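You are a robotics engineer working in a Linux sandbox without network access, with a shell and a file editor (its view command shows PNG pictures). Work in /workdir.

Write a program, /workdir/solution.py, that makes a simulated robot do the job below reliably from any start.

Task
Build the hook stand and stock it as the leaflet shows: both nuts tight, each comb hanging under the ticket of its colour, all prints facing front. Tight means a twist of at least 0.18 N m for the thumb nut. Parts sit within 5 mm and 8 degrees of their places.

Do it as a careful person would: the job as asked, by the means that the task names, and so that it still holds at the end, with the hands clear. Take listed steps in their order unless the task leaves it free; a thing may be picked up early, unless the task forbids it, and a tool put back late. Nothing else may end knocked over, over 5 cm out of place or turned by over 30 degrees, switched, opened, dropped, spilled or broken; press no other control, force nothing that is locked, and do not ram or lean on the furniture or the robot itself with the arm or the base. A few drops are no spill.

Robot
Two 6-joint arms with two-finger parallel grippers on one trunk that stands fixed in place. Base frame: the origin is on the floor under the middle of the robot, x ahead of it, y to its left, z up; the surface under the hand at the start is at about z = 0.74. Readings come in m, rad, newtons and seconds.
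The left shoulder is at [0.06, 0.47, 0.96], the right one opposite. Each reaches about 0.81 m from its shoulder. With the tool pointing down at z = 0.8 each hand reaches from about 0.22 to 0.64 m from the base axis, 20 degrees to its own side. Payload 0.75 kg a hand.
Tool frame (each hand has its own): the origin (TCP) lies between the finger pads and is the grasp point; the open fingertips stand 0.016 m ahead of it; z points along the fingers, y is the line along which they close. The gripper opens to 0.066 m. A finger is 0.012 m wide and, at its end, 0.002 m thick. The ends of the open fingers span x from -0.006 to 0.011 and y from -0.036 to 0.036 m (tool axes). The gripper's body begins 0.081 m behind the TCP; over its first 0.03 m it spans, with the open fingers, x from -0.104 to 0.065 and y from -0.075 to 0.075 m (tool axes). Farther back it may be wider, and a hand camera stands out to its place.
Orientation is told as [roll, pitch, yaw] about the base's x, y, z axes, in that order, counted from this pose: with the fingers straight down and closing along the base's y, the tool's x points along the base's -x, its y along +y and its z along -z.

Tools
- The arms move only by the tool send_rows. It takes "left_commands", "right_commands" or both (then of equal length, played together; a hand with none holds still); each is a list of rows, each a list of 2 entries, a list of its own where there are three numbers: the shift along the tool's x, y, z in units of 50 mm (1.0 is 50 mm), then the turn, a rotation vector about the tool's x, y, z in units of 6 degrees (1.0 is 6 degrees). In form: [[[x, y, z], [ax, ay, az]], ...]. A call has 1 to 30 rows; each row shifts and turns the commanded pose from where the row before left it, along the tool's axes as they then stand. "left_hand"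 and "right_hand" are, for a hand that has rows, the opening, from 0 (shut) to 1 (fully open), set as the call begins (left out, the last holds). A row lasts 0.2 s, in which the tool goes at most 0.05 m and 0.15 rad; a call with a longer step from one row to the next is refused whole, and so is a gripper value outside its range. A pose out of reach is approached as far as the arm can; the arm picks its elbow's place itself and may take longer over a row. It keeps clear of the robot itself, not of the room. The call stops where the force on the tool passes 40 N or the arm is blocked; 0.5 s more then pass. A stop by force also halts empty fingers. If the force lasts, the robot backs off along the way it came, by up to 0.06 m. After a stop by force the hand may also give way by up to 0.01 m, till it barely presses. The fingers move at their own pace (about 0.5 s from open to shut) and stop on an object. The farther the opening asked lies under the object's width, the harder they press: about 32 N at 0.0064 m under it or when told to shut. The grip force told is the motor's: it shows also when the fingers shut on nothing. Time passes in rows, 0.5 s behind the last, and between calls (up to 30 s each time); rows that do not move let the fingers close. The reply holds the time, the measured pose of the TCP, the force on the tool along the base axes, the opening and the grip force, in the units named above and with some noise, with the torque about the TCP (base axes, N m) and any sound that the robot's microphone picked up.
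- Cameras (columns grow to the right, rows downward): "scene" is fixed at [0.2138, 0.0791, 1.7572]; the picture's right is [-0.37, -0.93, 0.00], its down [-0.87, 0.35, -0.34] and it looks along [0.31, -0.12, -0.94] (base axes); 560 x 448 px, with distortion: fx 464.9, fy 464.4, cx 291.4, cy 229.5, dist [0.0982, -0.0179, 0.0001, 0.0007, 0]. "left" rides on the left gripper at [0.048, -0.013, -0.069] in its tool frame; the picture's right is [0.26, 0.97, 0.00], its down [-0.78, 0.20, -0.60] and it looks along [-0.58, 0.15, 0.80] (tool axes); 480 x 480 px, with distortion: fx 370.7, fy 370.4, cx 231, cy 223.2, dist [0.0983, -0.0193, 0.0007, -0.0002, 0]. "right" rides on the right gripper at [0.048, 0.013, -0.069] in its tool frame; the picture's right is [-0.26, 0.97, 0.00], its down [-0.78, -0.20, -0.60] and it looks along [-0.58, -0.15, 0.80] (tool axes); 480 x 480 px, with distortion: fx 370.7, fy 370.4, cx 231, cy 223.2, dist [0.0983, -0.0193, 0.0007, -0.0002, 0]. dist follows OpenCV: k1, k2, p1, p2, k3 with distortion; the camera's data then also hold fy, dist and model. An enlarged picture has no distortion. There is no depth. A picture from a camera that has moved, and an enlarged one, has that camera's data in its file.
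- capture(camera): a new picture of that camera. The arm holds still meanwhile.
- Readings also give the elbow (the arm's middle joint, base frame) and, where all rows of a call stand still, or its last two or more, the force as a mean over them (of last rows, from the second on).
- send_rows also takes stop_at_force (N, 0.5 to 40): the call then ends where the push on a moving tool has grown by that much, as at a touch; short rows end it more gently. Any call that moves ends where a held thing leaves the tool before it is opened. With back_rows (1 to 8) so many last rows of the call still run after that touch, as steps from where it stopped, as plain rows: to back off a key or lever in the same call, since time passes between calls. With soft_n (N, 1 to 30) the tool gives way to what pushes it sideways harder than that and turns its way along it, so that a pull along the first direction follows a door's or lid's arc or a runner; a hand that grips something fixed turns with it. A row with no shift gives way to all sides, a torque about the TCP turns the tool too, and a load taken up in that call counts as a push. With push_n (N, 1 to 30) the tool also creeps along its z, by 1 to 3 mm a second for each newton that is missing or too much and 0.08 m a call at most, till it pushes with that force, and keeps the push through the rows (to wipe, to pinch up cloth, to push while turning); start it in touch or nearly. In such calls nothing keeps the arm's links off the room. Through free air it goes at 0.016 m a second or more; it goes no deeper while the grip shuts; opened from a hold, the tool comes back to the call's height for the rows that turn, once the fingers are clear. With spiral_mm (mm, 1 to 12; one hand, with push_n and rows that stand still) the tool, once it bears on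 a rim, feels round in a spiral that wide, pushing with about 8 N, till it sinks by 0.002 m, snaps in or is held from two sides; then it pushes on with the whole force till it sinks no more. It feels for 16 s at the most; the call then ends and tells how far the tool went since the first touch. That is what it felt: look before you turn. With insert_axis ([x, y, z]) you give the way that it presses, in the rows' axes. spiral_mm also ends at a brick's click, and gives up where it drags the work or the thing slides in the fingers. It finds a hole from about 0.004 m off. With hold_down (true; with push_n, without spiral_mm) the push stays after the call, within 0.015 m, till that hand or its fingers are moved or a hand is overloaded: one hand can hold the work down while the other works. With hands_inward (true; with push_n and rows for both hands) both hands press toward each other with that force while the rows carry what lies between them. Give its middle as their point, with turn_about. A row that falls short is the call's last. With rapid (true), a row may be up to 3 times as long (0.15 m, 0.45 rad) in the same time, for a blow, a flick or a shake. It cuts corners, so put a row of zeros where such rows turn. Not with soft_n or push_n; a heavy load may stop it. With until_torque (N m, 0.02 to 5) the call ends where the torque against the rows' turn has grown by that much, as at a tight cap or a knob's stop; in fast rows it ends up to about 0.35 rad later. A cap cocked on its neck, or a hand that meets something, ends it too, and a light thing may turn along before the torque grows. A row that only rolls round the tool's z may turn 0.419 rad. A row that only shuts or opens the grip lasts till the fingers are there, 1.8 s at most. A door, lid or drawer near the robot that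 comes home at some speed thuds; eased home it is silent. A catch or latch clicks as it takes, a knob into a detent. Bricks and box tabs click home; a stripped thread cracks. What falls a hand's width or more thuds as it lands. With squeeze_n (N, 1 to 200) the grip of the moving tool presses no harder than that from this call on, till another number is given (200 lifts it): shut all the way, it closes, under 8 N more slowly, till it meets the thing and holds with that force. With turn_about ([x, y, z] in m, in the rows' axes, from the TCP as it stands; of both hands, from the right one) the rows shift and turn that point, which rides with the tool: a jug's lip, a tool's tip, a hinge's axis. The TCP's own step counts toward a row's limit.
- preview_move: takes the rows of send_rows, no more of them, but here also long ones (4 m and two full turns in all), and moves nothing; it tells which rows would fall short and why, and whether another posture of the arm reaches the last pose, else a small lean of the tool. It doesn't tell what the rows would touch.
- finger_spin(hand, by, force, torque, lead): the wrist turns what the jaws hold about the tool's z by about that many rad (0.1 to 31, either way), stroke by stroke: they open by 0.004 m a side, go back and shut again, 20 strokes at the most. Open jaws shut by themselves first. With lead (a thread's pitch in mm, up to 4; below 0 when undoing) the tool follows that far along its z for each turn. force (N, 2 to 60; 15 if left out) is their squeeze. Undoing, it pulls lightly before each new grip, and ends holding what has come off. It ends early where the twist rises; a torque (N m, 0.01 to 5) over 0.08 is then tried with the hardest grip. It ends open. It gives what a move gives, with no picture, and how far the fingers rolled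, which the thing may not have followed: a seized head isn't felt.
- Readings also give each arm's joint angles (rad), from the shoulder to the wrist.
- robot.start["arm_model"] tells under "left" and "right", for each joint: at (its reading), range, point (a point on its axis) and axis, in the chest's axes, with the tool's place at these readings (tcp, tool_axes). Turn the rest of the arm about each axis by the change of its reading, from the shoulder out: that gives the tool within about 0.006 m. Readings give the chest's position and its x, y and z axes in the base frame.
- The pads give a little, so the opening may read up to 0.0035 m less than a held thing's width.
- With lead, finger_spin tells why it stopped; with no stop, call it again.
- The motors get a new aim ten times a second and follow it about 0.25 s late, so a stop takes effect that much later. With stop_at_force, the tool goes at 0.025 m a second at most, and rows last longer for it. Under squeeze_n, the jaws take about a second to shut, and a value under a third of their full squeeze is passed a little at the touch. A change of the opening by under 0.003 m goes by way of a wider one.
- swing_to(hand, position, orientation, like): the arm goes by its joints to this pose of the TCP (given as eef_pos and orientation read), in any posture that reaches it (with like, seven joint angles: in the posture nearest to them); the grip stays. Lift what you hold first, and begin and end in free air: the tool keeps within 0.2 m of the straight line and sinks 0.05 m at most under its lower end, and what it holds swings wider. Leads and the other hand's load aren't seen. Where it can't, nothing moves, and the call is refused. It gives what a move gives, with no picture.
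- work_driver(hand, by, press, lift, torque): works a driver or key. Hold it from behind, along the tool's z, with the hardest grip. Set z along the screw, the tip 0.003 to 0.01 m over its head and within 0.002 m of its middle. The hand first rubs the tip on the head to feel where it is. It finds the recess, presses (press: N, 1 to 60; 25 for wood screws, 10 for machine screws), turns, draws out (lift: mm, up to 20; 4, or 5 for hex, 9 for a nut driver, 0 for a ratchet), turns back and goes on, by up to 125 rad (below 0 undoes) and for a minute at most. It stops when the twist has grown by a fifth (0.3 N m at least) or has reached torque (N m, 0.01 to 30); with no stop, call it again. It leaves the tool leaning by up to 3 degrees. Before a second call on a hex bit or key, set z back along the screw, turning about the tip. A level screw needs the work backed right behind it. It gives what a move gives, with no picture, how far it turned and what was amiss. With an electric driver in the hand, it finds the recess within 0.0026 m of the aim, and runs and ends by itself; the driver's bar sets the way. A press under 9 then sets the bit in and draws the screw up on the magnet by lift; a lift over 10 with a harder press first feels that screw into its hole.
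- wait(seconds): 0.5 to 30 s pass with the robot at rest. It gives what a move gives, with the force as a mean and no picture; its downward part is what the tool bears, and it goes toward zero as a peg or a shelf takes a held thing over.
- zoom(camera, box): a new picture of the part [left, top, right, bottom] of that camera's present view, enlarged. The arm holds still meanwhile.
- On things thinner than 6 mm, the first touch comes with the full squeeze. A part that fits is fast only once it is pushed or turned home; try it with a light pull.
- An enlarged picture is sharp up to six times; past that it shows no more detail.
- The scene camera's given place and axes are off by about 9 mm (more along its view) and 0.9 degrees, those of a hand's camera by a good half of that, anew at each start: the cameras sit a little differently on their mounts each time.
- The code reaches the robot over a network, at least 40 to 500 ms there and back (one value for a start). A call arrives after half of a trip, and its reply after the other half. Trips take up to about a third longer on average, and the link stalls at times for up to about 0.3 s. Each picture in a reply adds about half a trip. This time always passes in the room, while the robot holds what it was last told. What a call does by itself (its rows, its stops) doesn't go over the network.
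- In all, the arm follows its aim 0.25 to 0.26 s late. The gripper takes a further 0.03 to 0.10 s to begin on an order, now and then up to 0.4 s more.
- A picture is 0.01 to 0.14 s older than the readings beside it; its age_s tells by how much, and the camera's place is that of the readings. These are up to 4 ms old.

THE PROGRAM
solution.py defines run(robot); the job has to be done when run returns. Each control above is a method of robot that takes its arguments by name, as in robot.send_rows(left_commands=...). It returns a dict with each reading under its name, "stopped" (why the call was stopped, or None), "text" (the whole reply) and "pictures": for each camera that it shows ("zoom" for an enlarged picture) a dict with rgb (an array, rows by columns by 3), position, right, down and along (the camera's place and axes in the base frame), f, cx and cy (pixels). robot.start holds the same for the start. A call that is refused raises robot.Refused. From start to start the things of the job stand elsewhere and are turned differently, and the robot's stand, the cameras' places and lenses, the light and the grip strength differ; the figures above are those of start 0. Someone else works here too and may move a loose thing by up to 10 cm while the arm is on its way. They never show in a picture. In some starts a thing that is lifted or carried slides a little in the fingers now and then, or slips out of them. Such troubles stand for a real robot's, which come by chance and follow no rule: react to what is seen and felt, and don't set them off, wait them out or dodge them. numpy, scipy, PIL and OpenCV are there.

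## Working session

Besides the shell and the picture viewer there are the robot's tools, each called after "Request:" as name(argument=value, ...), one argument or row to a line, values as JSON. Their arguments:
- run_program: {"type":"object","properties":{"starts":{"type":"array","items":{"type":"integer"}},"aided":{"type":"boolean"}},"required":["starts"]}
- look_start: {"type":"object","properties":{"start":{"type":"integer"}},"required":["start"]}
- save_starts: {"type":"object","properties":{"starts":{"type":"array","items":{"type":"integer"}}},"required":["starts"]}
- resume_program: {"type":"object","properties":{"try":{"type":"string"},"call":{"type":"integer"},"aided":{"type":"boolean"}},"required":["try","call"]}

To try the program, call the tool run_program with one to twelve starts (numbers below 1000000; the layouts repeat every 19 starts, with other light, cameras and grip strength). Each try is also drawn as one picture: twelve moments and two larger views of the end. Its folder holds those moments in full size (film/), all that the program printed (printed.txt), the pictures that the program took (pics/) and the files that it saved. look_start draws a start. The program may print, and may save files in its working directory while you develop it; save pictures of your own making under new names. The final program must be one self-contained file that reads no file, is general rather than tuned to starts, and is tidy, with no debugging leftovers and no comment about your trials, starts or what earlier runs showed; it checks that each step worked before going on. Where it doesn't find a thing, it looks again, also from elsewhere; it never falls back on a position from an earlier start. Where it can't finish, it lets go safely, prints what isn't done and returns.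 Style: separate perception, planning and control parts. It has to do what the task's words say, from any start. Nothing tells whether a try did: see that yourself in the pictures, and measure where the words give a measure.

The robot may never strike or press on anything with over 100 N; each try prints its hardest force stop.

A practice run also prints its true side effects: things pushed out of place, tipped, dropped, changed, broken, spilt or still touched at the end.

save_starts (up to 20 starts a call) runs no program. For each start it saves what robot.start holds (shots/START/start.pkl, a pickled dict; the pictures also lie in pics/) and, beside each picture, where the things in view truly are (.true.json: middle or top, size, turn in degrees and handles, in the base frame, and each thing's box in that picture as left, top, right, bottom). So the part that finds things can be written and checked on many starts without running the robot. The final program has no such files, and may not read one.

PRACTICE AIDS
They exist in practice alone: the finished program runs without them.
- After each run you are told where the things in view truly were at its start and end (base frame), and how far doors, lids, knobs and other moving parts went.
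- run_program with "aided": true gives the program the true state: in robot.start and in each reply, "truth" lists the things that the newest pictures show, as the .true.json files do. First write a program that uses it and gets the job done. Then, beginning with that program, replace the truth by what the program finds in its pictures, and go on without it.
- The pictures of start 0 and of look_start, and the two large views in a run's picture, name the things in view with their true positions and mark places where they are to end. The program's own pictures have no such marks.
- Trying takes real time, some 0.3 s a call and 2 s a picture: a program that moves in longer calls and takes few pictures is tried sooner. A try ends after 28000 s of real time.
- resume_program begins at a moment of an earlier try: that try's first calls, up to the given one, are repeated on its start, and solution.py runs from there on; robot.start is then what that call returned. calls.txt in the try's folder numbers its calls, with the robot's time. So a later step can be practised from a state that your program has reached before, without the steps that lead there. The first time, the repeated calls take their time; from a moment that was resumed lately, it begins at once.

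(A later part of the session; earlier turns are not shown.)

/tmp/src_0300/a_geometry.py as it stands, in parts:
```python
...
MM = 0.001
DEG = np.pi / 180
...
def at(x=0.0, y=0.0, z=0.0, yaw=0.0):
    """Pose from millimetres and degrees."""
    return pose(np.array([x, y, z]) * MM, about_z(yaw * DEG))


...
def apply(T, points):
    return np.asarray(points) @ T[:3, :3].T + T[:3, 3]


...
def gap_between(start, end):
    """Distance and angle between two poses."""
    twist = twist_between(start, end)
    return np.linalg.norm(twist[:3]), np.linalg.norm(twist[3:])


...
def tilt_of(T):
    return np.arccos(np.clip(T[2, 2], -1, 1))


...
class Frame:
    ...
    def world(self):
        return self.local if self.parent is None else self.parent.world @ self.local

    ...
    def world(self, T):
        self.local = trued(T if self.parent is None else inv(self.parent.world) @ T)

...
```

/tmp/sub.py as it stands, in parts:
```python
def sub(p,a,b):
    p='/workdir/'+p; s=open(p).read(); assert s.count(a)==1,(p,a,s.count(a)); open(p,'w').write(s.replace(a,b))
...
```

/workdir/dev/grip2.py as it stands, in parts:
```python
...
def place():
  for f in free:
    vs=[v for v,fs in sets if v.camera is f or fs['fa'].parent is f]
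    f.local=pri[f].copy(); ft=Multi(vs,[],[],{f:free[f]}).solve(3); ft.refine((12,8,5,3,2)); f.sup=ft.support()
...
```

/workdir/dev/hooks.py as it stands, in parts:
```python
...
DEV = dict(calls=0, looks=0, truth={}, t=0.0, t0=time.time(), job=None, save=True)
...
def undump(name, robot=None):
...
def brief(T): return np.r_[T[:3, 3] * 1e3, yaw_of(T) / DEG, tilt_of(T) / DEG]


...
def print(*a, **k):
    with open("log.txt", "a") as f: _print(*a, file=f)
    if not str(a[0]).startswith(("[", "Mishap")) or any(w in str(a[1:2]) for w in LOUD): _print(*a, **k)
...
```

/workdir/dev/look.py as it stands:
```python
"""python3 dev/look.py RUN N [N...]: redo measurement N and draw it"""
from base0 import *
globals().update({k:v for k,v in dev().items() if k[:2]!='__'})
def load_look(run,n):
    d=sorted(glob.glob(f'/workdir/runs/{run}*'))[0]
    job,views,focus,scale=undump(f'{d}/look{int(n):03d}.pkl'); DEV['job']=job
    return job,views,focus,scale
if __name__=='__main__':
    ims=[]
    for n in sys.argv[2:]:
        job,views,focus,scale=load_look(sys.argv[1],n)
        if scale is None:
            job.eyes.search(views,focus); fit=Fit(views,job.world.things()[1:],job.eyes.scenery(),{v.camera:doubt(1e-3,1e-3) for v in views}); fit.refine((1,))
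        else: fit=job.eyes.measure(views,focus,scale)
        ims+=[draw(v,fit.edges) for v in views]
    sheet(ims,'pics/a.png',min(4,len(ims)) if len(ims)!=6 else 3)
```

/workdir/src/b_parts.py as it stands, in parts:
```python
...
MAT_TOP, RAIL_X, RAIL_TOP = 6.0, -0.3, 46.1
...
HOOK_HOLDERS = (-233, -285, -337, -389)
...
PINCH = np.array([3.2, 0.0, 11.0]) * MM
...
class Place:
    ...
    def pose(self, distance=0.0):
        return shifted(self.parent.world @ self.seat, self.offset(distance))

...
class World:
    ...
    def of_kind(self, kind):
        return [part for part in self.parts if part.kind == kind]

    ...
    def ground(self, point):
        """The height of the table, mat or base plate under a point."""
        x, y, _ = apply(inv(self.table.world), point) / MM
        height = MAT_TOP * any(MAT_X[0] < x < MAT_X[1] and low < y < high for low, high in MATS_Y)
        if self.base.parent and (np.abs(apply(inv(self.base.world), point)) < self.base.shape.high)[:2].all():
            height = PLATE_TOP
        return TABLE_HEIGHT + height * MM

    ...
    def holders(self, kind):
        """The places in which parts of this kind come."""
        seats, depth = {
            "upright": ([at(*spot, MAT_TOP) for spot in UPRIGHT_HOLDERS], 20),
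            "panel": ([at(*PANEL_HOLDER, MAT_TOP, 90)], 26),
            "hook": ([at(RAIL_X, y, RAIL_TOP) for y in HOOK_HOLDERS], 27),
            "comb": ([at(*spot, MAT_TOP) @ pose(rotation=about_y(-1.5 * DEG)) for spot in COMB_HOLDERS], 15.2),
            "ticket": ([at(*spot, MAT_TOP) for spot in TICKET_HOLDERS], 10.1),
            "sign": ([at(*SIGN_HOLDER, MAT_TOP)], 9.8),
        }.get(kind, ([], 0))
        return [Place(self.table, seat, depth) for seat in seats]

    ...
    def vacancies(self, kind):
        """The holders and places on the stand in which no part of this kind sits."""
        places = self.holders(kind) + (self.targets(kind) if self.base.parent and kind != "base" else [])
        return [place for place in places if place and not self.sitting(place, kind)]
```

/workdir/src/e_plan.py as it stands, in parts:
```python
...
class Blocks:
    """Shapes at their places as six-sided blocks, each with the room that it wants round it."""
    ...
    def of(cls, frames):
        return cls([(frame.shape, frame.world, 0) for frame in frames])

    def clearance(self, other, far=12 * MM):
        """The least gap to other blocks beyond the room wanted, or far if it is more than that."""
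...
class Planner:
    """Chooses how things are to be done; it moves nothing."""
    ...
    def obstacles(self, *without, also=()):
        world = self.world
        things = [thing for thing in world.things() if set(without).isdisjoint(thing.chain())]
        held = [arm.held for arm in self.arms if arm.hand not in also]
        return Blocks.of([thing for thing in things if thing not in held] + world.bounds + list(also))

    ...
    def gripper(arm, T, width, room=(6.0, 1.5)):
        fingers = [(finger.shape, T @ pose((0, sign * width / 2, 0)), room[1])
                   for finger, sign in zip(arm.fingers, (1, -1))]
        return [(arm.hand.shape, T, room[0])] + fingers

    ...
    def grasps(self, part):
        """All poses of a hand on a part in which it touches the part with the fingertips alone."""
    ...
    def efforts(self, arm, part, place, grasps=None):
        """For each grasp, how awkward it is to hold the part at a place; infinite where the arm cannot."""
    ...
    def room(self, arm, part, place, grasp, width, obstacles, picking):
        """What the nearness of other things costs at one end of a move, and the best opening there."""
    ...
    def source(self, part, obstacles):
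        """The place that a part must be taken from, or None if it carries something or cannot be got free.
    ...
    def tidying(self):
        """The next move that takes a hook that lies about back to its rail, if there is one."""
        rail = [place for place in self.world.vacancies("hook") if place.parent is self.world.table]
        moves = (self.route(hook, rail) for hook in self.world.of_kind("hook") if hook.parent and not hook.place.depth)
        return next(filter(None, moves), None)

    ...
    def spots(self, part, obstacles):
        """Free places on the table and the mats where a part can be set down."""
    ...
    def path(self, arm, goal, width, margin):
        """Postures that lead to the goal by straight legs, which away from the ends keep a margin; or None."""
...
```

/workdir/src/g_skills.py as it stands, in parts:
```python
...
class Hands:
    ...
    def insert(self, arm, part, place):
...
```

```bash
mkdir -p /tmp/w && cat > /tmp/w/h1.py <<'EOF'
import sys,re,time; sys.path.insert(0,'/workdir/dev')
from look import *
job=undump('/workdir/runs/045_start34/state%s.pkl'%sys.argv[1]); DEV['job']=job
W,P=job.world,job.planner
hook=[h for h in W.of_kind('hook') if not h.place.depth][0]
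print('hook',brief(hook.world),'table',brief(W.table.world)); print(hook.world[:3,:3]*10)
obst=P.obstacles(hook); src=P.source(hook,obst); print('source',src and src.way*1e3)
G=P.grasps(hook); print(len(G.poses))
rail=[p for p in W.vacancies('hook')]
def feas(arm,place,pick):
    e=P.efforts(arm,hook,place); out={}
    for k in np.nonzero(np.isfinite(e))[0]:
        out[k]=P.room(arm,hook,place,G.poses[k],G.widths[k],obst,pick)[0]
    return out
def desc(k): 
    T=G.poses[k]; return f"{k}:p{np.round(apply(T,PINCH)*1e3)} y{np.round(T[:3,1])} z{np.round(T[:3,2],1)}"
for arm in job.arms:
    f=feas(arm,src,True); print(arm.side,'source reach',len(f),'room',[desc(k) for k,v in f.items() if v<np.inf])
    for p in rail:
        f=feas(arm,p,False); print(arm.side,brief(p.pose()),'reach',len(f),'room',[k for k,v in f.items() if v<np.inf])
sp=P.spots(hook,obst); print(len(sp),'spots',[np.round(T[2,:3],2) for T in hook.lies])
EOF
cd /workdir && python3 /tmp/w/h1.py 0031; python3 /tmp/w/h1.py 0957
```

```text
hook [ 445.24 -486.47  753.91   53.01   88.98] table [464.74 -42.67 740.     0.33   0.  ]
[[ 6.01 -0.14  7.99]
 [ 7.99  0.11 -6.01]
 [-0.01 10.    0.18]]
source [[ 0.  0.  0.]
 [ 0.  0. 20.]]
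217
left source reach 0 room []
left [ 466.66 -431.67  786.1     0.33    0.  ] reach 0 room []
right source reach 51 room ['45:p[ 0.  0. -2.] y[-1. -0. -0.] z[ 0.  -0.9 -0.3]', '46:p[ 0.  0. -2.] y[-1. -0. -0.] z[ 0.  -0.9 -0.5]', '124:p[ 0.  8. -4.] y[1. 0. 0.] z[ 0.  -0.6  0.8]', '125:p[ 0.  8. -4.] y[1. 0. 0.] z[ 0.  -0.8  0.6]', '126:p[ 0.  8. -4.] y[1. 0. 0.] z[ 0.  -0.9  0.5]', '127:p[ 0.  8. -4.] y[1. 0. 0.] z[ 0.  -0.9  0.3]', '128:p[ 0.  8. -4.] y[1. 0. 0.] z[ 0.  -1.   0.2]', '129:p[ 0.  8. -4.] y[1. 0. 0.] z[ 0. -1.  0.]', '130:p[ 0.  8. -4.] y[1. 0. 0.] z[ 0.  -1.  -0.2]', '131:p[ 0.  8. -4.] y[1. 0. 0.] z[ 0.  -0.9 -0.3]', '151:p[ 0.  8. -4.] y[-1. -0. -0.] z[ 0.  -0.8  0.6]', '152:p[ 0.  8. -4.] y[-1. -0. -0.] z[ 0.  -0.9  0.5]', '153:p[ 0.  8. -4.] y[-1. -0. -0.] z[ 0.  -0.9  0.3]', '154:p[ 0.  8. -4.] y[-1. -0. -0.] z[ 0.  -1.   0.2]', '155:p[ 0.  8. -4.] y[-1. -0. -0.] z[ 0. -1.  0.]', '156:p[ 0.  8. -4.] y[-1. -0. -0.] z[ 0.  -1.  -0.2]', '157:p[ 0.  8. -4.] y[-1. -0. -0.] z[ 0.  -0.9 -0.3]', '158:p[ 0.  8. -4.] y[-1. -0. -0.] z[ 0.  -0.9 -0.5]']
right [ 466.66 -431.67  786.1     0.33    0.  ] reach 85 room [np.int64(0), np.int64(1), np.int64(2), np.int64(23), np.int64(24), np.int64(25), np.int64(26), np.int64(27), np.int64(28), np.int64(29), np.int64(30), np.int64(31), np.int64(49), np.int64(50), np.int64(51), np.int64(52), np.int64(53), np.int64(54), np.int64(80), np.int64(81), np.int64(111), np.int64(112), np.int64(113), np.int64(114), np.int64(135), np.int64(136), np.int64(137), np.int64(138), np.int64(139), np.int64(140), np.int64(141), np.int64(142), np.int64(143), np.int64(161), np.int64(162), np.int64(163), np.int64(164), np.int64(165), np.int64(166), np.int64(187), np.int64(188), np.int64(189), np.int64(190), np.int64(191), np.int64(192), np.int64(193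), np.int64(194), np.int64(195), np.int64(214), np.int64(215), np.int64(216)]
397 spots [array([-0.5 ,  0.  ,  0.87]), array([0., 1., 0.]), array([-1.,  0.,  0.]), array([ 0., -1.,  0.]), array([-0.81,  0.  , -0.59]), array([ 0.31,  0.  , -0.95])]
hook [ 335.75 -340.59  755.51   90.14   89.8 ] table [464.74 -42.67 740.     0.33   0.  ]
[[-0.06 -0.04 10.  ]
 [10.    0.04  0.06]
 [-0.04 10.    0.04]]
source [[ 0.  0.  0.]
 [ 0.  0. 20.]]
217
left source reach 0 room []
left [ 465.77 -275.67  786.1     0.33    0.  ] reach 0 room []
left [ 466.07 -327.67  786.1     0.33    0.  ] reach 0 room []
left [ 466.37 -379.67  786.1     0.33    0.  ] reach 0 room []
left [ 466.66 -431.67  786.1     0.33    0.  ] reach 0 room []
left [ 422.71 -130.49  908.23   -0.64    1.1 ] reach 27 room []
right source reach 34 room ['16:p[ 0.  0. -2.] y[1. 0. 0.] z[ 0.  -1.   0.2]', '17:p[ 0.  0. -2.] y[1. 0. 0.] z[ 0. -1.  0.]', '18:p[ 0.  0. -2.] y[1. 0. 0.] z[ 0.  -1.  -0.2]', '19:p[ 0.  0. -2.] y[1. 0. 0.] z[ 0.  -0.9 -0.3]', '42:p[ 0.  0. -2.] y[-1. -0. -0.] z[ 0.  -1.   0.2]', '43:p[ 0.  0. -2.] y[-1. -0. -0.] z[ 0. -1.  0.]', '44:p[ 0.  0. -2.] y[-1. -0. -0.] z[ 0.  -1.  -0.2]', '45:p[ 0.  0. -2.] y[-1. -0. -0.] z[ 0.  -0.9 -0.3]', '46:p[ 0.  0. -2.] y[-1. -0. -0.] z[ 0.  -0.9 -0.5]', '126:p[ 0.  8. -4.] y[1. 0. 0.] z[ 0.  -0.9  0.5]', '128:p[ 0.  8. -4.] y[1. 0. 0.] z[ 0.  -1.   0.2]', '129:p[ 0.  8. -4.] y[1. 0. 0.] z[ 0. -1.  0.]', '130:p[ 0.  8. -4.] y[1. 0. 0.] z[ 0.  -1.  -0.2]', '131:p[ 0.  8. -4.] y[1. 0. 0.] z[ 0.  -0.9 -0.3]', '132:p[ 0.  8. -4.] y[1. 0. 0.] z[ 0.  -0.9 -0.5]', '154:p[ 0.  8. -4.] y[-1. -0. -0.] z[ 0.  -1.   0.2]', '155:p[ 0.  8. -4.] y[-1. -0. -0.] z[ 0. -1.  0.]', '156:p[ 0.  8. -4.] y[-1. -0. -0.] z[ 0.  -1.  -0.2]', '157:p[ 0.  8. -4.] y[-1. -0. -0.] z[ 0.  -0.9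 -0.3]', '158:p[ 0.  8. -4.] y[-1. -0. -0.] z[ 0.  -0.9 -0.5]', '180:p[ 0. -8. -4.] y[1. 0. 0.] z[ 0.  -1.   0.2]', '181:p[ 0. -8. -4.] y[1. 0. 0.] z[ 0. -1.  0.]', '182:p[ 0. -8. -4.] y[1. 0. 0.] z[ 0.  -1.  -0.2]', '207:p[ 0. -8. -4.] y[-1. -0. -0.] z[ 0.  -1.   0.2]', '208:p[ 0. -8. -4.] y[-1. -0. -0.] z[ 0. -1.  0.]', '209:p[ 0. -8. -4.] y[-1. -0. -0.] z[ 0.  -1.  -0.2]']
right [ 465.77 -275.67  786.1     0.33    0.  ] reach 89 room [np.int64(0), np.int64(1), np.int64(2), np.int64(3), np.int64(25), np.int64(26), np.int64(27), np.int64(28), np.int64(29), np.int64(30), np.int64(51), np.int64(52), np.int64(53), np.int64(54), np.int64(78), np.int64(79), np.int64(80), np.int64(81), np.int64(82), np.int64(83), np.int64(84), np.int64(107), np.int64(108), np.int64(109), np.int64(110), np.int64(111), np.int64(112), np.int64(113), np.int64(114), np.int64(137), np.int64(138), np.int64(139), np.int64(140), np.int64(141), np.int64(142), np.int64(163), np.int64(164), np.int64(165), np.int64(166), np.int64(167), np.int64(188), np.int64(189), np.int64(190), np.int64(191), np.int64(192), np.int64(193), np.int64(194), np.int64(216)]
right [ 466.07 -327.67  786.1     0.33    0.  ] reach 92 room [np.int64(0), np.int64(1), np.int64(2), np.int64(3), np.int64(4), np.int64(24), np.int64(25), np.int64(26), np.int64(27), np.int64(28), np.int64(29), np.int64(30), np.int64(50), np.int64(51), np.int64(52), np.int64(53), np.int64(54), np.int64(78), np.int64(80), np.int64(81), np.int64(82), np.int64(83), np.int64(84), np.int64(107), np.int64(109), np.int64(110), np.int64(111), np.int64(112), np.int64(113), np.int64(114), np.int64(115), np.int64(136), np.int64(137), np.int64(138), np.int64(139), np.int64(140), np.int64(141), np.int64(142), np.int64(162), np.int64(163), np.int64(164), np.int64(165),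 np.int64(166), np.int64(167), np.int64(168), np.int64(169), np.int64(188), np.int64(189), np.int64(190), np.int64(191), np.int64(192), np.int64(193), np.int64(194), np.int64(215), np.int64(216)]
right [ 466.37 -379.67  786.1     0.33    0.  ] reach 87 room [np.int64(0), np.int64(1), np.int64(2), np.int64(3), np.int64(4), np.int64(23), np.int64(24), np.int64(25), np.int64(26), np.int64(27), np.int64(28), np.int64(29), np.int64(30), np.int64(31), np.int64(49), np.int64(50), np.int64(51), np.int64(52), np.int64(53), np.int64(54), np.int64(80), np.int64(81), np.int64(109), np.int64(110), np.int64(111), np.int64(112), np.int64(113), np.int64(114), np.int64(115), np.int64(116), np.int64(135), np.int64(136), np.int64(137), np.int64(138), np.int64(139), np.int64(140), np.int64(141), np.int64(142), np.int64(143), np.int64(161), np.int64(162), np.int64(163), np.int64(164), np.int64(165), np.int64(166), np.int64(167), np.int64(168), np.int64(186), np.int64(187), np.int64(188), np.int64(189), np.int64(190), np.int64(191), np.int64(192), np.int64(193), np.int64(194), np.int64(195), np.int64(214), np.int64(215), np.int64(216)]
right [ 466.66 -431.67  786.1     0.33    0.  ] reach 85 room [np.int64(0), np.int64(1), np.int64(2), np.int64(22), np.int64(23), np.int64(24), np.int64(25), np.int64(26), np.int64(27), np.int64(28), np.int64(29), np.int64(30), np.int64(31), np.int64(49), np.int64(50), np.int64(51), np.int64(52), np.int64(53), np.int64(54), np.int64(80), np.int64(81), np.int64(111), np.int64(112), np.int64(113), np.int64(114), np.int64(134), np.int64(135), np.int64(136), np.int64(137), np.int64(138), np.int64(139), np.int64(140), np.int64(141), np.int64(142), np.int64(143), np.int64(161), np.int64(162), np.int64(163), np.int64(164), np.int64(165), np.int64(166), np.int64(186),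 np.int64(187), np.int64(188), np.int64(189), np.int64(190), np.int64(191), np.int64(192), np.int64(193), np.int64(194), np.int64(195), np.int64(214), np.int64(215), np.int64(216)]
right [ 422.71 -130.49  908.23   -0.64    1.1 ] reach 89 room [np.int64(0), np.int64(1), np.int64(2), np.int64(3), np.int64(4), np.int64(5), np.int64(6), np.int64(8), np.int64(9), np.int64(24), np.int64(25), np.int64(26), np.int64(27), np.int64(28), np.int64(29), np.int64(30), np.int64(31), np.int64(32), np.int64(33), np.int64(34), np.int64(35), np.int64(50), np.int64(51), np.int64(52), np.int64(53), np.int64(81), np.int64(82), np.int64(83), np.int64(110), np.int64(111), np.int64(112), np.int64(113), np.int64(114), np.int64(115), np.int64(116), np.int64(117), np.int64(118), np.int64(119), np.int64(136), np.int64(137), np.int64(138), np.int64(139), np.int64(140), np.int64(141), np.int64(142), np.int64(143), np.int64(144), np.int64(145), np.int64(146), np.int64(147), np.int64(163), np.int64(164), np.int64(165), np.int64(166), np.int64(167), np.int64(168), np.int64(169), np.int64(188), np.int64(189), np.int64(190), np.int64(191), np.int64(192), np.int64(193), np.int64(194), np.int64(195), np.int64(196), np.int64(215), np.int64(216)]
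550 spots [array([-0.5 ,  0.  ,  0.87]), array([0., 1., 0.]), array([-1.,  0.,  0.]), array([ 0., -1.,  0.]), array([-0.81,  0.  , -0.59]), array([ 0.31,  0.  , -0.95])]
```

```bash
cat > /tmp/w/h2.py <<'EOF'
import sys,re,time; sys.path.insert(0,'/workdir/dev')
from look import *
from collections import Counter
job=undump('/workdir/runs/%s/state%s.pkl'%(sys.argv[1],sys.argv[2])); DEV['job']=job
W,P=job.world,job.planner
hook=[h for h in W.of_kind('hook') if not h.place.depth][0]
cnt=Counter(); old=Planner.room; G=P.grasps(hook)
def room(self,arm,part,place,grasp,width,obstacles,picking):
    r=old(self,arm,part,place,grasp,width,obstacles,picking)
    T=place.pose()@grasp
    kind='goal' if place.depth else 'source' if gap_between(place.pose(),hook.world)[0]<1e-4 else 'spot tilt%d z%d'%(tilt_of(place.pose())/DEG+.5, W.ground(place.pose()[:3,3])*1e3)
    cnt[kind,'pick' if picking else 'put', int(np.arccos(-T[2,2])/DEG/10+.5)*10, r[0]<np.inf]+=1
    return r
Planner.room=room
if len(sys.argv)>3: Planner.MOST_CHECKS=int(sys.argv[3])
t=time.time(); m=P.tidying(); print(m and (m.arm.side,m.cost,brief(m.place.pose())),time.time()-t)
for k,v in sorted(cnt.items()): print(k,v)
EOF
cd /workdir && python3 /tmp/w/h2.py 045_start34 0031; python3 /tmp/w/h2.py 045_start34 0031 8000
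```

```text
[0 0s 10r]  route hook None 9.2s
None 9.215830326080322
('goal', 'put', 0, np.True_) 1
('goal', 'put', 10, np.True_) 1
('goal', 'put', 30, np.True_) 2
('goal', 'put', 40, False) 5
('goal', 'put', 50, False) 6
('goal', 'put', 60, False) 3
('goal', 'put', 70, False) 4
('source', 'pick', 0, False) 4
('source', 'pick', 0, np.True_) 2
('source', 'pick', 10, False) 8
('source', 'pick', 10, np.True_) 4
('source', 'pick', 20, False) 5
('source', 'pick', 20, np.True_) 4
('source', 'pick', 30, False) 7
('source', 'pick', 30, np.True_) 2
('source', 'pick', 40, False) 12
('source', 'pick', 50, False) 6
('spot tilt30 z740', 'put', 50, False) 29
('spot tilt30 z740', 'put', 60, False) 7
('spot tilt30 z746', 'put', 50, False) 3
('spot tilt30 z746', 'put', 60, False) 2
('spot tilt30 z754', 'put', 50, False) 12
('spot tilt30 z754', 'put', 60, False) 8
('spot tilt90 z740', 'pick', 40, False) 46
('spot tilt90 z740', 'pick', 40, np.True_) 5
('spot tilt90 z740', 'pick', 50, False) 47
('spot tilt90 z740', 'pick', 60, False) 19
('spot tilt90 z740', 'put', 0, np.True_) 2
('spot tilt90 z740', 'put', 10, False) 5
('spot tilt90 z740', 'put', 10, True) 21
('spot tilt90 z740', 'put', 30, np.True_) 2
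('spot tilt90 z754', 'pick', 40, False) 3
('spot tilt90 z754', 'pick', 50, False) 2
('spot tilt90 z754', 'pick', 50, np.True_) 3
('spot tilt90 z754', 'pick', 60, False) 4
('spot tilt90 z754', 'put', 20, True) 2
('spot tilt90 z754', 'put', 30, True) 1
[0 0s 10r]  route hook None 9.2s
None 9.17630934715271
('goal', 'put', 0, np.True_) 1
('goal', 'put', 10, np.True_) 1
('goal', 'put', 30, np.True_) 2
('goal', 'put', 40, False) 5
('goal', 'put', 50, False) 6
('goal', 'put', 60, False) 3
('goal', 'put', 70, False) 4
('source', 'pick', 0, False) 4
('source', 'pick', 0, np.True_) 2
('source', 'pick', 10, False) 8
('source', 'pick', 10, np.True_) 4
('source', 'pick', 20, False) 5
('source', 'pick', 20, np.True_) 4
('source', 'pick', 30, False) 7
('source', 'pick', 30, np.True_) 2
('source', 'pick', 40, False) 12
('source', 'pick', 50, False) 6
('spot tilt30 z740', 'put', 50, False) 29
('spot tilt30 z740', 'put', 60, False) 7
('spot tilt30 z746', 'put', 50, False) 3
('spot tilt30 z746', 'put', 60, False) 2
('spot tilt30 z754', 'put', 50, False) 12
('spot tilt30 z754', 'put', 60, False) 8
('spot tilt90 z740', 'pick', 40, False) 46
('spot tilt90 z740', 'pick', 40, np.True_) 5
('spot tilt90 z740', 'pick', 50, False) 47
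('spot tilt90 z740', 'pick', 60, False) 19
('spot tilt90 z740', 'put', 0, np.True_) 2
('spot tilt90 z740', 'put', 10, False) 5
('spot tilt90 z740', 'put', 10, True) 21
('spot tilt90 z740', 'put', 30, np.True_) 2
('spot tilt90 z754', 'pick', 40, False) 3
('spot tilt90 z754', 'pick', 50, False) 2
('spot tilt90 z754', 'pick', 50, np.True_) 3
('spot tilt90 z754', 'pick', 60, False) 4
('spot tilt90 z754', 'put', 20, True) 2
('spot tilt90 z754', 'put', 30, True) 1
```

```bash
cd /workdir && python3 - <<'EOF'
import sys; sys.path.insert(0,'dev')
from sub import *
sub('src/b_parts.py','''"hook": ([at(RAIL_X, y, RAIL_TOP) for y in HOOK_HOLDERS], 27),''','''"hook": ([at(RAIL_X, y, RAIL_TOP, yaw) for yaw in (0, 180) for y in HOOK_HOLDERS], 27),''')
sub('src/b_parts.py','''"""The places in which parts of this kind come."""''','''"""The places in which parts of this kind come; a hook can also wait on its rail the other way round."""''')
EOF
cat dev/base0.py; cat batch.sh; cat mk.sh; python3 /tmp/w/h2.py 045_start34 0031 | head -3;  python3 /tmp/w/h2.py 045_start34 0957
```

```text
import sys,glob; sys.path.insert(0,'/workdir/dev')
from common import *
from sheet import sheet
g=load(*sorted(f[9:] for f in glob.glob('/workdir/src/*.py'))); globals().update({k:v for k,v in g.items() if not k.startswith('__')})
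np.set_printoptions(precision=2,suppress=True,linewidth=200)
U=np.array([1e3,1e3,1e3,57.3,57.3,57.3])
OFF=[(0,0),(-.1,-.1),(0,0),(0,-.1),(-.1,.05),(-.05,0),(-.1,0),(-.05,0),(-.05,.1),(-.1,.05),(-.05,.1),(-.05,0),(0,.05),(-.05,.05),(-.05,.1),(0,-.05),(-.05,-.1),(-.05,0),(-.05,.05)]
class Fake:
    Refused=ZeroDivisionError
    def __init__(s,n): s.start=pickle.load(open(f'/workdir/shots/{n}/start.pkl','rb')); s.truth=json.load(open(f'/workdir/shots/{n}/pics/000_scene.true.json'))['things']
    def capture(s,camera): return {'pictures':{camera:s.start['pictures'][camera]}}
    def zoom(s,camera,box):
        p=dict(s.start['pictures'][camera]); v=View(p,None); k=v.size[0]/(box[2]-box[0])
        f=p['f']*k; lo=v.flats(np.array([(box[0]+box[2])/2,(box[1]+box[3])/2])); c=v.size/2-lo*f
        G=np.stack(np.meshgrid(*map(np.arange,v.size)),-1); im=cv2.remap(p['rgb'],np.float32(v.pixels((G-c)/f)),None,cv2.INTER_CUBIC)
        q={k:p[k] for k in('position','right','down','along')}; q.update(rgb=im,f=f,cx=c[0],cy=c[1]); return {'pictures':{'zoom':q}}
class Replay:
    """pictures of a run, in order"""
    Refused=Exception
    def __init__(s,run):
        s.dir=f'/workdir/runs/{run}'; s.start=pickle.load(open(f'/workdir/shots/{int(run.split("start")[1])%19}/start.pkl','rb')); s.files=[f for f in sorted(glob.glob(s.dir+'/pics/*.png')) if '/000_' not in f]
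    def capture(s,**k):
        f=s.files.pop(0); p=json.load(open(f[:-4]+'.json')); p['rgb']=cv2.imread(f)[...,::-1]; return {'pictures':{'x':p},'text':''}
    zoom=capture
def dev():
    exec(compile(open('/workdir/dev/hooks.py').read(),'hooks','exec'),g); globals().update({k:v for k,v in g.items() if not k.startswith('__')}); g['DEV']['save']=False; g['print']=g['_print']; globals()['print']=g['_print']
    np.set_printoptions(precision=2,suppress=True,linewidth=200); return g
def draw(view,edges,scale=1):
    view.rgb=np.uint8(view.image.clip(0,255)); return overlay(g,view,edges,scale)
def readpic(f):
    p=json.load(open(f[:-4]+'.json')); p['rgb']=cv2.imread(f)[...,::-1]; return p
class Hybrid(Fake):
    """the survey pictures of a run; further zooms are cut from the best of them"""
    def __init__(s,run):
        n=int(run.split('start')[1]); Fake.__init__(s,n%19); d=f'/workdir/runs/{run}/pics/'
        s.start['pictures']['scene']=readpic(d+'000_scene.png')
        s.files=[f for f in sorted(glob.glob(d+'*.png')) if '/000_' not in f][:4]; s.pics=[readpic(f) for f in s.files]; s.k=0
    def capture(s,camera): s.k=1; return {'pictures':{camera:s.pics[0]},'text':''}
    def zoom(s,camera,box):
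        if s.k<4: s.k+=1; return {'pictures':{'zoom':s.pics[s.k-1]},'text':''}
        v=View(s.pics[0],None); k=v.size[0]/(box[2]-box[0]); f=s.pics[0]['f']*k; lo=v.flats(np.array([(box[0]+box[2])/2,(box[1]+box[3])/2])); c=v.size/2-lo*f
        p=min(s.pics[1:],key=lambda p:np.abs(View(p,None).pixels(lo)-v.size/2).max()); u=View(p,None)
        G=np.stack(np.meshgrid(*map(np.arange,v.size)),-1); im=cv2.remap(p['rgb'],np.float32(u.pixels((G-c)/f)),None,cv2.INTER_CUBIC)
        q={k:p[k] for k in('position','right','down','along')}; q.update(rgb=im,f=f,cx=c[0],cy=c[1]); return {'pictures':{'zoom':q},'text':''}
#!/bin/bash
# batch.sh MINUTES [STATE] [UNTIL] [ROW] [MOST]
cd /workdir
echo "def patch(job): DEV.update(most=${5:-6}, row=${4:-3}, stop=$(( $(date +%s) + $1 * 60 )))" > /tmp/p1.py
./mk.sh ${2:--} ${3:-none} /tmp/p1.py
#!/bin/bash
# mk.sh STATE(run:call or -) UNTIL [exp file]
cd /workdir
if [ "$1" = "-" ]; then S=None; else S="'/workdir/runs/${1%:*}/state$(printf %04d ${1#*:}).pkl'"; fi
printf "\nSTATE, UNTIL = $S, '$2'\ndef patch(job): pass\n" > /tmp/cfg.py
./build.sh /tmp/cfg.py exp/go.py $3
[0 0s 7r]  route hook 5.34 6.2s
('right', np.float64(5.341065591342457), array([ 334.17, -221.49,  754.  ,   90.33,   90.  ])) 6.256262302398682
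('goal', 'put', 40, False) 2
[0 0s 6r]  route hook 4.13 5.5s
('right', np.float64(4.127369120755295), array([ 384.4 , -496.73,  754.  , -179.67,   90.  ])) 5.5358898639678955
('goal', 'put', 40, False) 4
('goal', 'put', 40, np.True_) 1
('goal', 'put', 50, False) 6
('goal', 'put', 50, np.True_) 1
('goal', 'put', 60, False) 14
('goal', 'put', 70, False) 24
('source', 'pick', 10, np.True_) 1
('source', 'pick', 20, False) 2
('source', 'pick', 20, np.True_) 4
('source', 'pick', 30, False) 4
('source', 'pick', 30, np.True_) 2
('source', 'pick', 40, False) 6
('spot tilt90 z740', 'pick', 40, False) 5
('spot tilt90 z740', 'pick', 40, np.True_) 1
('spot tilt90 z740', 'pick', 50, False) 2
('spot tilt90 z740', 'pick', 50, np.True_) 1
('spot tilt90 z740', 'put', 10, False) 3
('spot tilt90 z740', 'put', 10, np.True_) 6
('spot tilt90 z740', 'put', 20, False) 5
('spot tilt90 z746', 'pick', 40, False) 2
('spot tilt90 z746', 'put', 10, np.True_) 2
```

```bash
cat > /tmp/w/h3.py <<'EOF'
import sys,re,time; sys.path.insert(0,'/workdir/dev')
from look import *
job=undump('/workdir/runs/045_start34/state0031.pkl'); DEV['job']=job
W,P=job.world,job.planner; arm=job.arms[1]
hook=[h for h in W.of_kind('hook') if not h.place.depth][0]
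G=P.grasps(hook); table=Blocks.of([W.table])
T0=at(400,0,740)@hook.lies[1]
for k,g in enumerate(G.poses):
    H=T0@g; tilt=np.arccos(-H[2,2])/DEG
    if 25<tilt<65 and g[2,2]<0:
        it=P.gripper(arm,H,G.widths[k]+10*MM,(0,0))
        print(k,np.round(apply(g,PINCH)*1e3),int(round(g[0,1])),round(tilt),'body %.1f fingers %.1f'%(Blocks(it[:1]).clearance(table,.1)*1e3,Blocks(it[1:]).clearance(table,.1)*1e3))
EOF
cd /workdir && python3 /tmp/w/h3.py
```

```text
20 [ 0.  0. -2.] 1 30 body 42.4 fingers 7.4
21 [ 0.  0. -2.] 1 40 body 16.8 fingers 7.3
22 [ 0.  0. -2.] 1 50 body -8.8 fingers 7.3
23 [ 0.  0. -2.] 1 60 body -33.8 fingers 7.6
46 [ 0.  0. -2.] -1 30 body 51.9 fingers 6.9
47 [ 0.  0. -2.] -1 40 body 34.9 fingers 6.6
48 [ 0.  0. -2.] -1 50 body 17.3 fingers 6.6
49 [ 0.  0. -2.] -1 60 body -0.4 fingers 6.7
132 [ 0.  8. -4.] 1 30 body 50.4 fingers 15.4
133 [ 0.  8. -4.] 1 40 body 24.8 fingers 15.3
134 [ 0.  8. -4.] 1 50 body -0.8 fingers 15.3
135 [ 0.  8. -4.] 1 60 body -25.8 fingers 15.6
158 [ 0.  8. -4.] -1 30 body 59.9 fingers 14.9
159 [ 0.  8. -4.] -1 40 body 42.9 fingers 14.6
160 [ 0.  8. -4.] -1 50 body 25.3 fingers 14.6
161 [ 0.  8. -4.] -1 60 body 7.6 fingers 14.7
184 [ 0. -8. -4.] 1 30 body 34.4 fingers -0.6
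185 [ 0. -8. -4.] 1 40 body 8.8 fingers -0.7
186 [ 0. -8. -4.] 1 50 body -16.8 fingers -0.7
187 [ 0. -8. -4.] 1 60 body -41.8 fingers -0.4
211 [ 0. -8. -4.] -1 30 body 43.9 fingers -1.1
212 [ 0. -8. -4.] -1 40 body 26.9 fingers -1.4
213 [ 0. -8. -4.] -1 50 body 9.3 fingers -1.4
214 [ 0. -8. -4.] -1 60 body -8.4 fingers -1.3
```

```bash
cd /workdir && sed -n 324,366p runs/045_start34/log.txt | cut -c1-260; sed -n 336,342p runs/045_start34/calls.txt | cut -c1-300
```

```text
[325 511s 561r] CARRY upright left cost 0.46 width 20 open [38. 38.] from [648.3 203.4 746.    0.3   0. ] to [425.2 122.1 754.3 -90.7   0.3] depth 30 z [ 6.4  0.  -7.7] [-0.1 -6.4 -7.7] xz 0.6 strain 0.08 0.00
[325 511s 562r]   path left 1 0.02 0.2s
[328 521s 566r]  look51 x1.0 128_left:0.79/395 | upright:0.67/87 | left hand [-0.  -0.2 -0.6 -0.2  0.   0.1]; upright [ 0.1 -0.1  0.  -0.2 -0.1  0.1] 0.4s
[330 524s 567r]    step err [ 0.9  0.1 -0.5] 0.3d lag [ 2.  -9.6 -4.7  7.9  5.2  6.3] F [-14.    8.4   0.4] 
[331 524s 568r]    step err [-0.3  0.9 -1.8] 0.6d lag [  2.  -10.7  -4.5   6.9   3.4   7.3] F [-14.    7.7   0.3] 
[332 524s 569r]  look52 x1.0 129_left:0.75/308 | upright:0.65/93 | left hand [-0.2  0.7  0.5 -0.3 -0.2  0.2]; upright [ 0.4 -0.5  0.  -0.5 -0.4 -0.4] 0.4s
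[333 526s 570r]    step err [ 0.8 -0.2  0.9] 0.1d lag [  1.8 -10.9  -3.2   7.6   3.3   5.7] F [-8.1  3.5  1.8] 
[334 526s 570r]    step err [ 0.1  0.8 -1.2] 0.3d lag [  1.2 -11.8  -1.8  10.1   1.5   2.2] F [-15.3   7.8   1.5] 
[335 527s 571r]    step err [-1.9  0.8 -1.6] 0.4d lag [  1.2 -10.6  -5.4   9.1   3.1   3.6] F [-14.8   7.7   1.1] 
[336 528s 571r]    step err [-0.3 -0.6 -0.5] 0.7d lag [  1.2 -10.7  -5.2  12.1   3.2   1.7] F [-15.5   8.9   0.3] 
[337 529s 572r]   width 0.0 -> 19.3 force 33.2
[338 531s 573r]   truth upright [654. 197. 831.] -90.0 1 moved 3
[338 531s 573r]   path left 1 0.02 0.2s
[339 534s 575r]   truth upright [641. 202. 830.] -91.0 13 moved 14
[339 534s 575r] STOPPED send_rows stopped in row 14 (left hand): the force on the tool passed its limit at 40 N (the readings are from after the stop); the commanded pose is now the measured one
[339 534s 575r] TROUBLE Trouble('the left arm was stopped: stopped in row 14 (left hand): the force on the tool passed its limit at 40 N (the readings are from after the stop); the commanded pose is now the measured one') ['travel:2345', 'go:2342', 'follow:226
Mishap: the left arm was stopped: stopped in row 14 (left hand): the force on the tool passed its limit at 40 N (the readings are from after the stop); the commanded pose is now the measured one.
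[340 534s 577r]  search53 base 0.91 [381.  -27.3 739.9  -0.6   0.3] 1.1s
[340 534s 577r]   path left 1 0.02 0.1s
[341 537s 578r]   truth upright [652. 198. 829.] -90.0 3 moved 12
[341 537s 578r] STOPPED send_rows stopped in row 4 (left hand): the force on the tool passed its limit at 40 N (the readings are from after the stop); the commanded pose is now the measured one
[341 537s 578r] TROUBLE Trouble('the left arm was stopped: stopped in row 4 (left hand): the force on the tool passed its limit at 40 N (the readings are from after the stop); the commanded pose is now the measured one') ['park:2353', 'go:2342', 'follow:2260',
Mishap: the left arm was stopped: stopped in row 4 (left hand): the force on the tool passed its limit at 40 N (the readings are from after the stop); the commanded pose is now the measured one.
[342 537s 579r]   truth upright [656. 195. 829.] -90.0 1 moved 5
[342 537s 580r]  search54 base 0.91 [381.  -27.3 740.   -0.6   0.3] 1.1s
[342 537s 581r]   path left 1 0.02 0.1s
[343 543s 583r]   path right 1 0.02 0.1s
[353 548s 593r]  search55 upright 0.72 [648.  203.9 745.8   0.2   0.1] 0.5s
[353 548s 593r] CHECKPOINT 353 
[353 548s 593r]  route upright 0.5 0.0s
[353 548s 593r] CARRY upright left cost 0.50 width 20 open [38. 38.] from [648.  203.9 745.8   0.2   0.1] to [425.3 122.2 754.5 -90.6   0.3] depth 30 z [ 6.4  0.  -7.6] [-0.  -6.4 -7.7] xz -0.6 strain 0.12 0.00
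[353 548s 593r]   path left 1 0.02 0.1s
[355 555s 595r]  look56 x1.0 141_left:0.91/89 | upright:0.93/89 | left hand [-0.9  0.3 -0.   0.   0.1  0. ]; upright [ 0.3 -0.1  0.2  0.2 -0.3 -0.2] 0.1s
[357 557s 597r]    step err [-1.6  0.4 -2.4] 0.4d lag [  2.9 -20.2   0.9 -13.2  15.6   1.9] F [-13.6   7.8   0.9] 
[358 558s 597r]    step err [ 0.4  0.3 -1.2] 0.8d lag [  2.  -22.4   4.8  -7.3  12.5  -4.5] F [-15.6   8.3  -0.2] 
[359 558s 598r]  look57 x1.0 142_left:0.89/104 | upright:0.89/104 | left hand [-0.6 -0.   0.1 -0.   0.1  0. ]; upright [ 0.2  0.   0.   0.   0.  -0.1] 0.1s
[360 559s 598r]    step err [ 1.6 -1.1  0.6] 0.2d lag [  2.2 -25.7  12.   -4.9   7.7  -7.3] F [-14.4   8.5   1.8] 
[361 560s 599r]    step err [ 0.8  0.3 -0.1] 0.2d lag [  1.7 -26.5  13.6  -3.4   7.3  -8.6] F [-15.8   7.8   1.5] 
[362 560s 599r]    step err [-0.3 -0.4 -0.2] 0.3d lag [  1.7 -26.6  13.7  -3.4   7.   -8.6] F [-14.    8.4   1.1] 
[363 562s 600r]   width 0.0 -> 19.4 force 32.8
[364 563s 601r]   truth upright [654. 196. 864.] -90.0 1 moved 35
[364 563s 601r]   path left 2 0.02 0.2s
[365 569s 604r]   truth upright [ 390.  144. 1027.] 179.0 1 moved 153
336 528.0 s send_rows
337 529.0 s send_rows
338 530.8 s send_rows
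339 534.3 s send_rows
340 534.4 s zoom
341 536.9 s send_rows
342 537.0 s zoom
```

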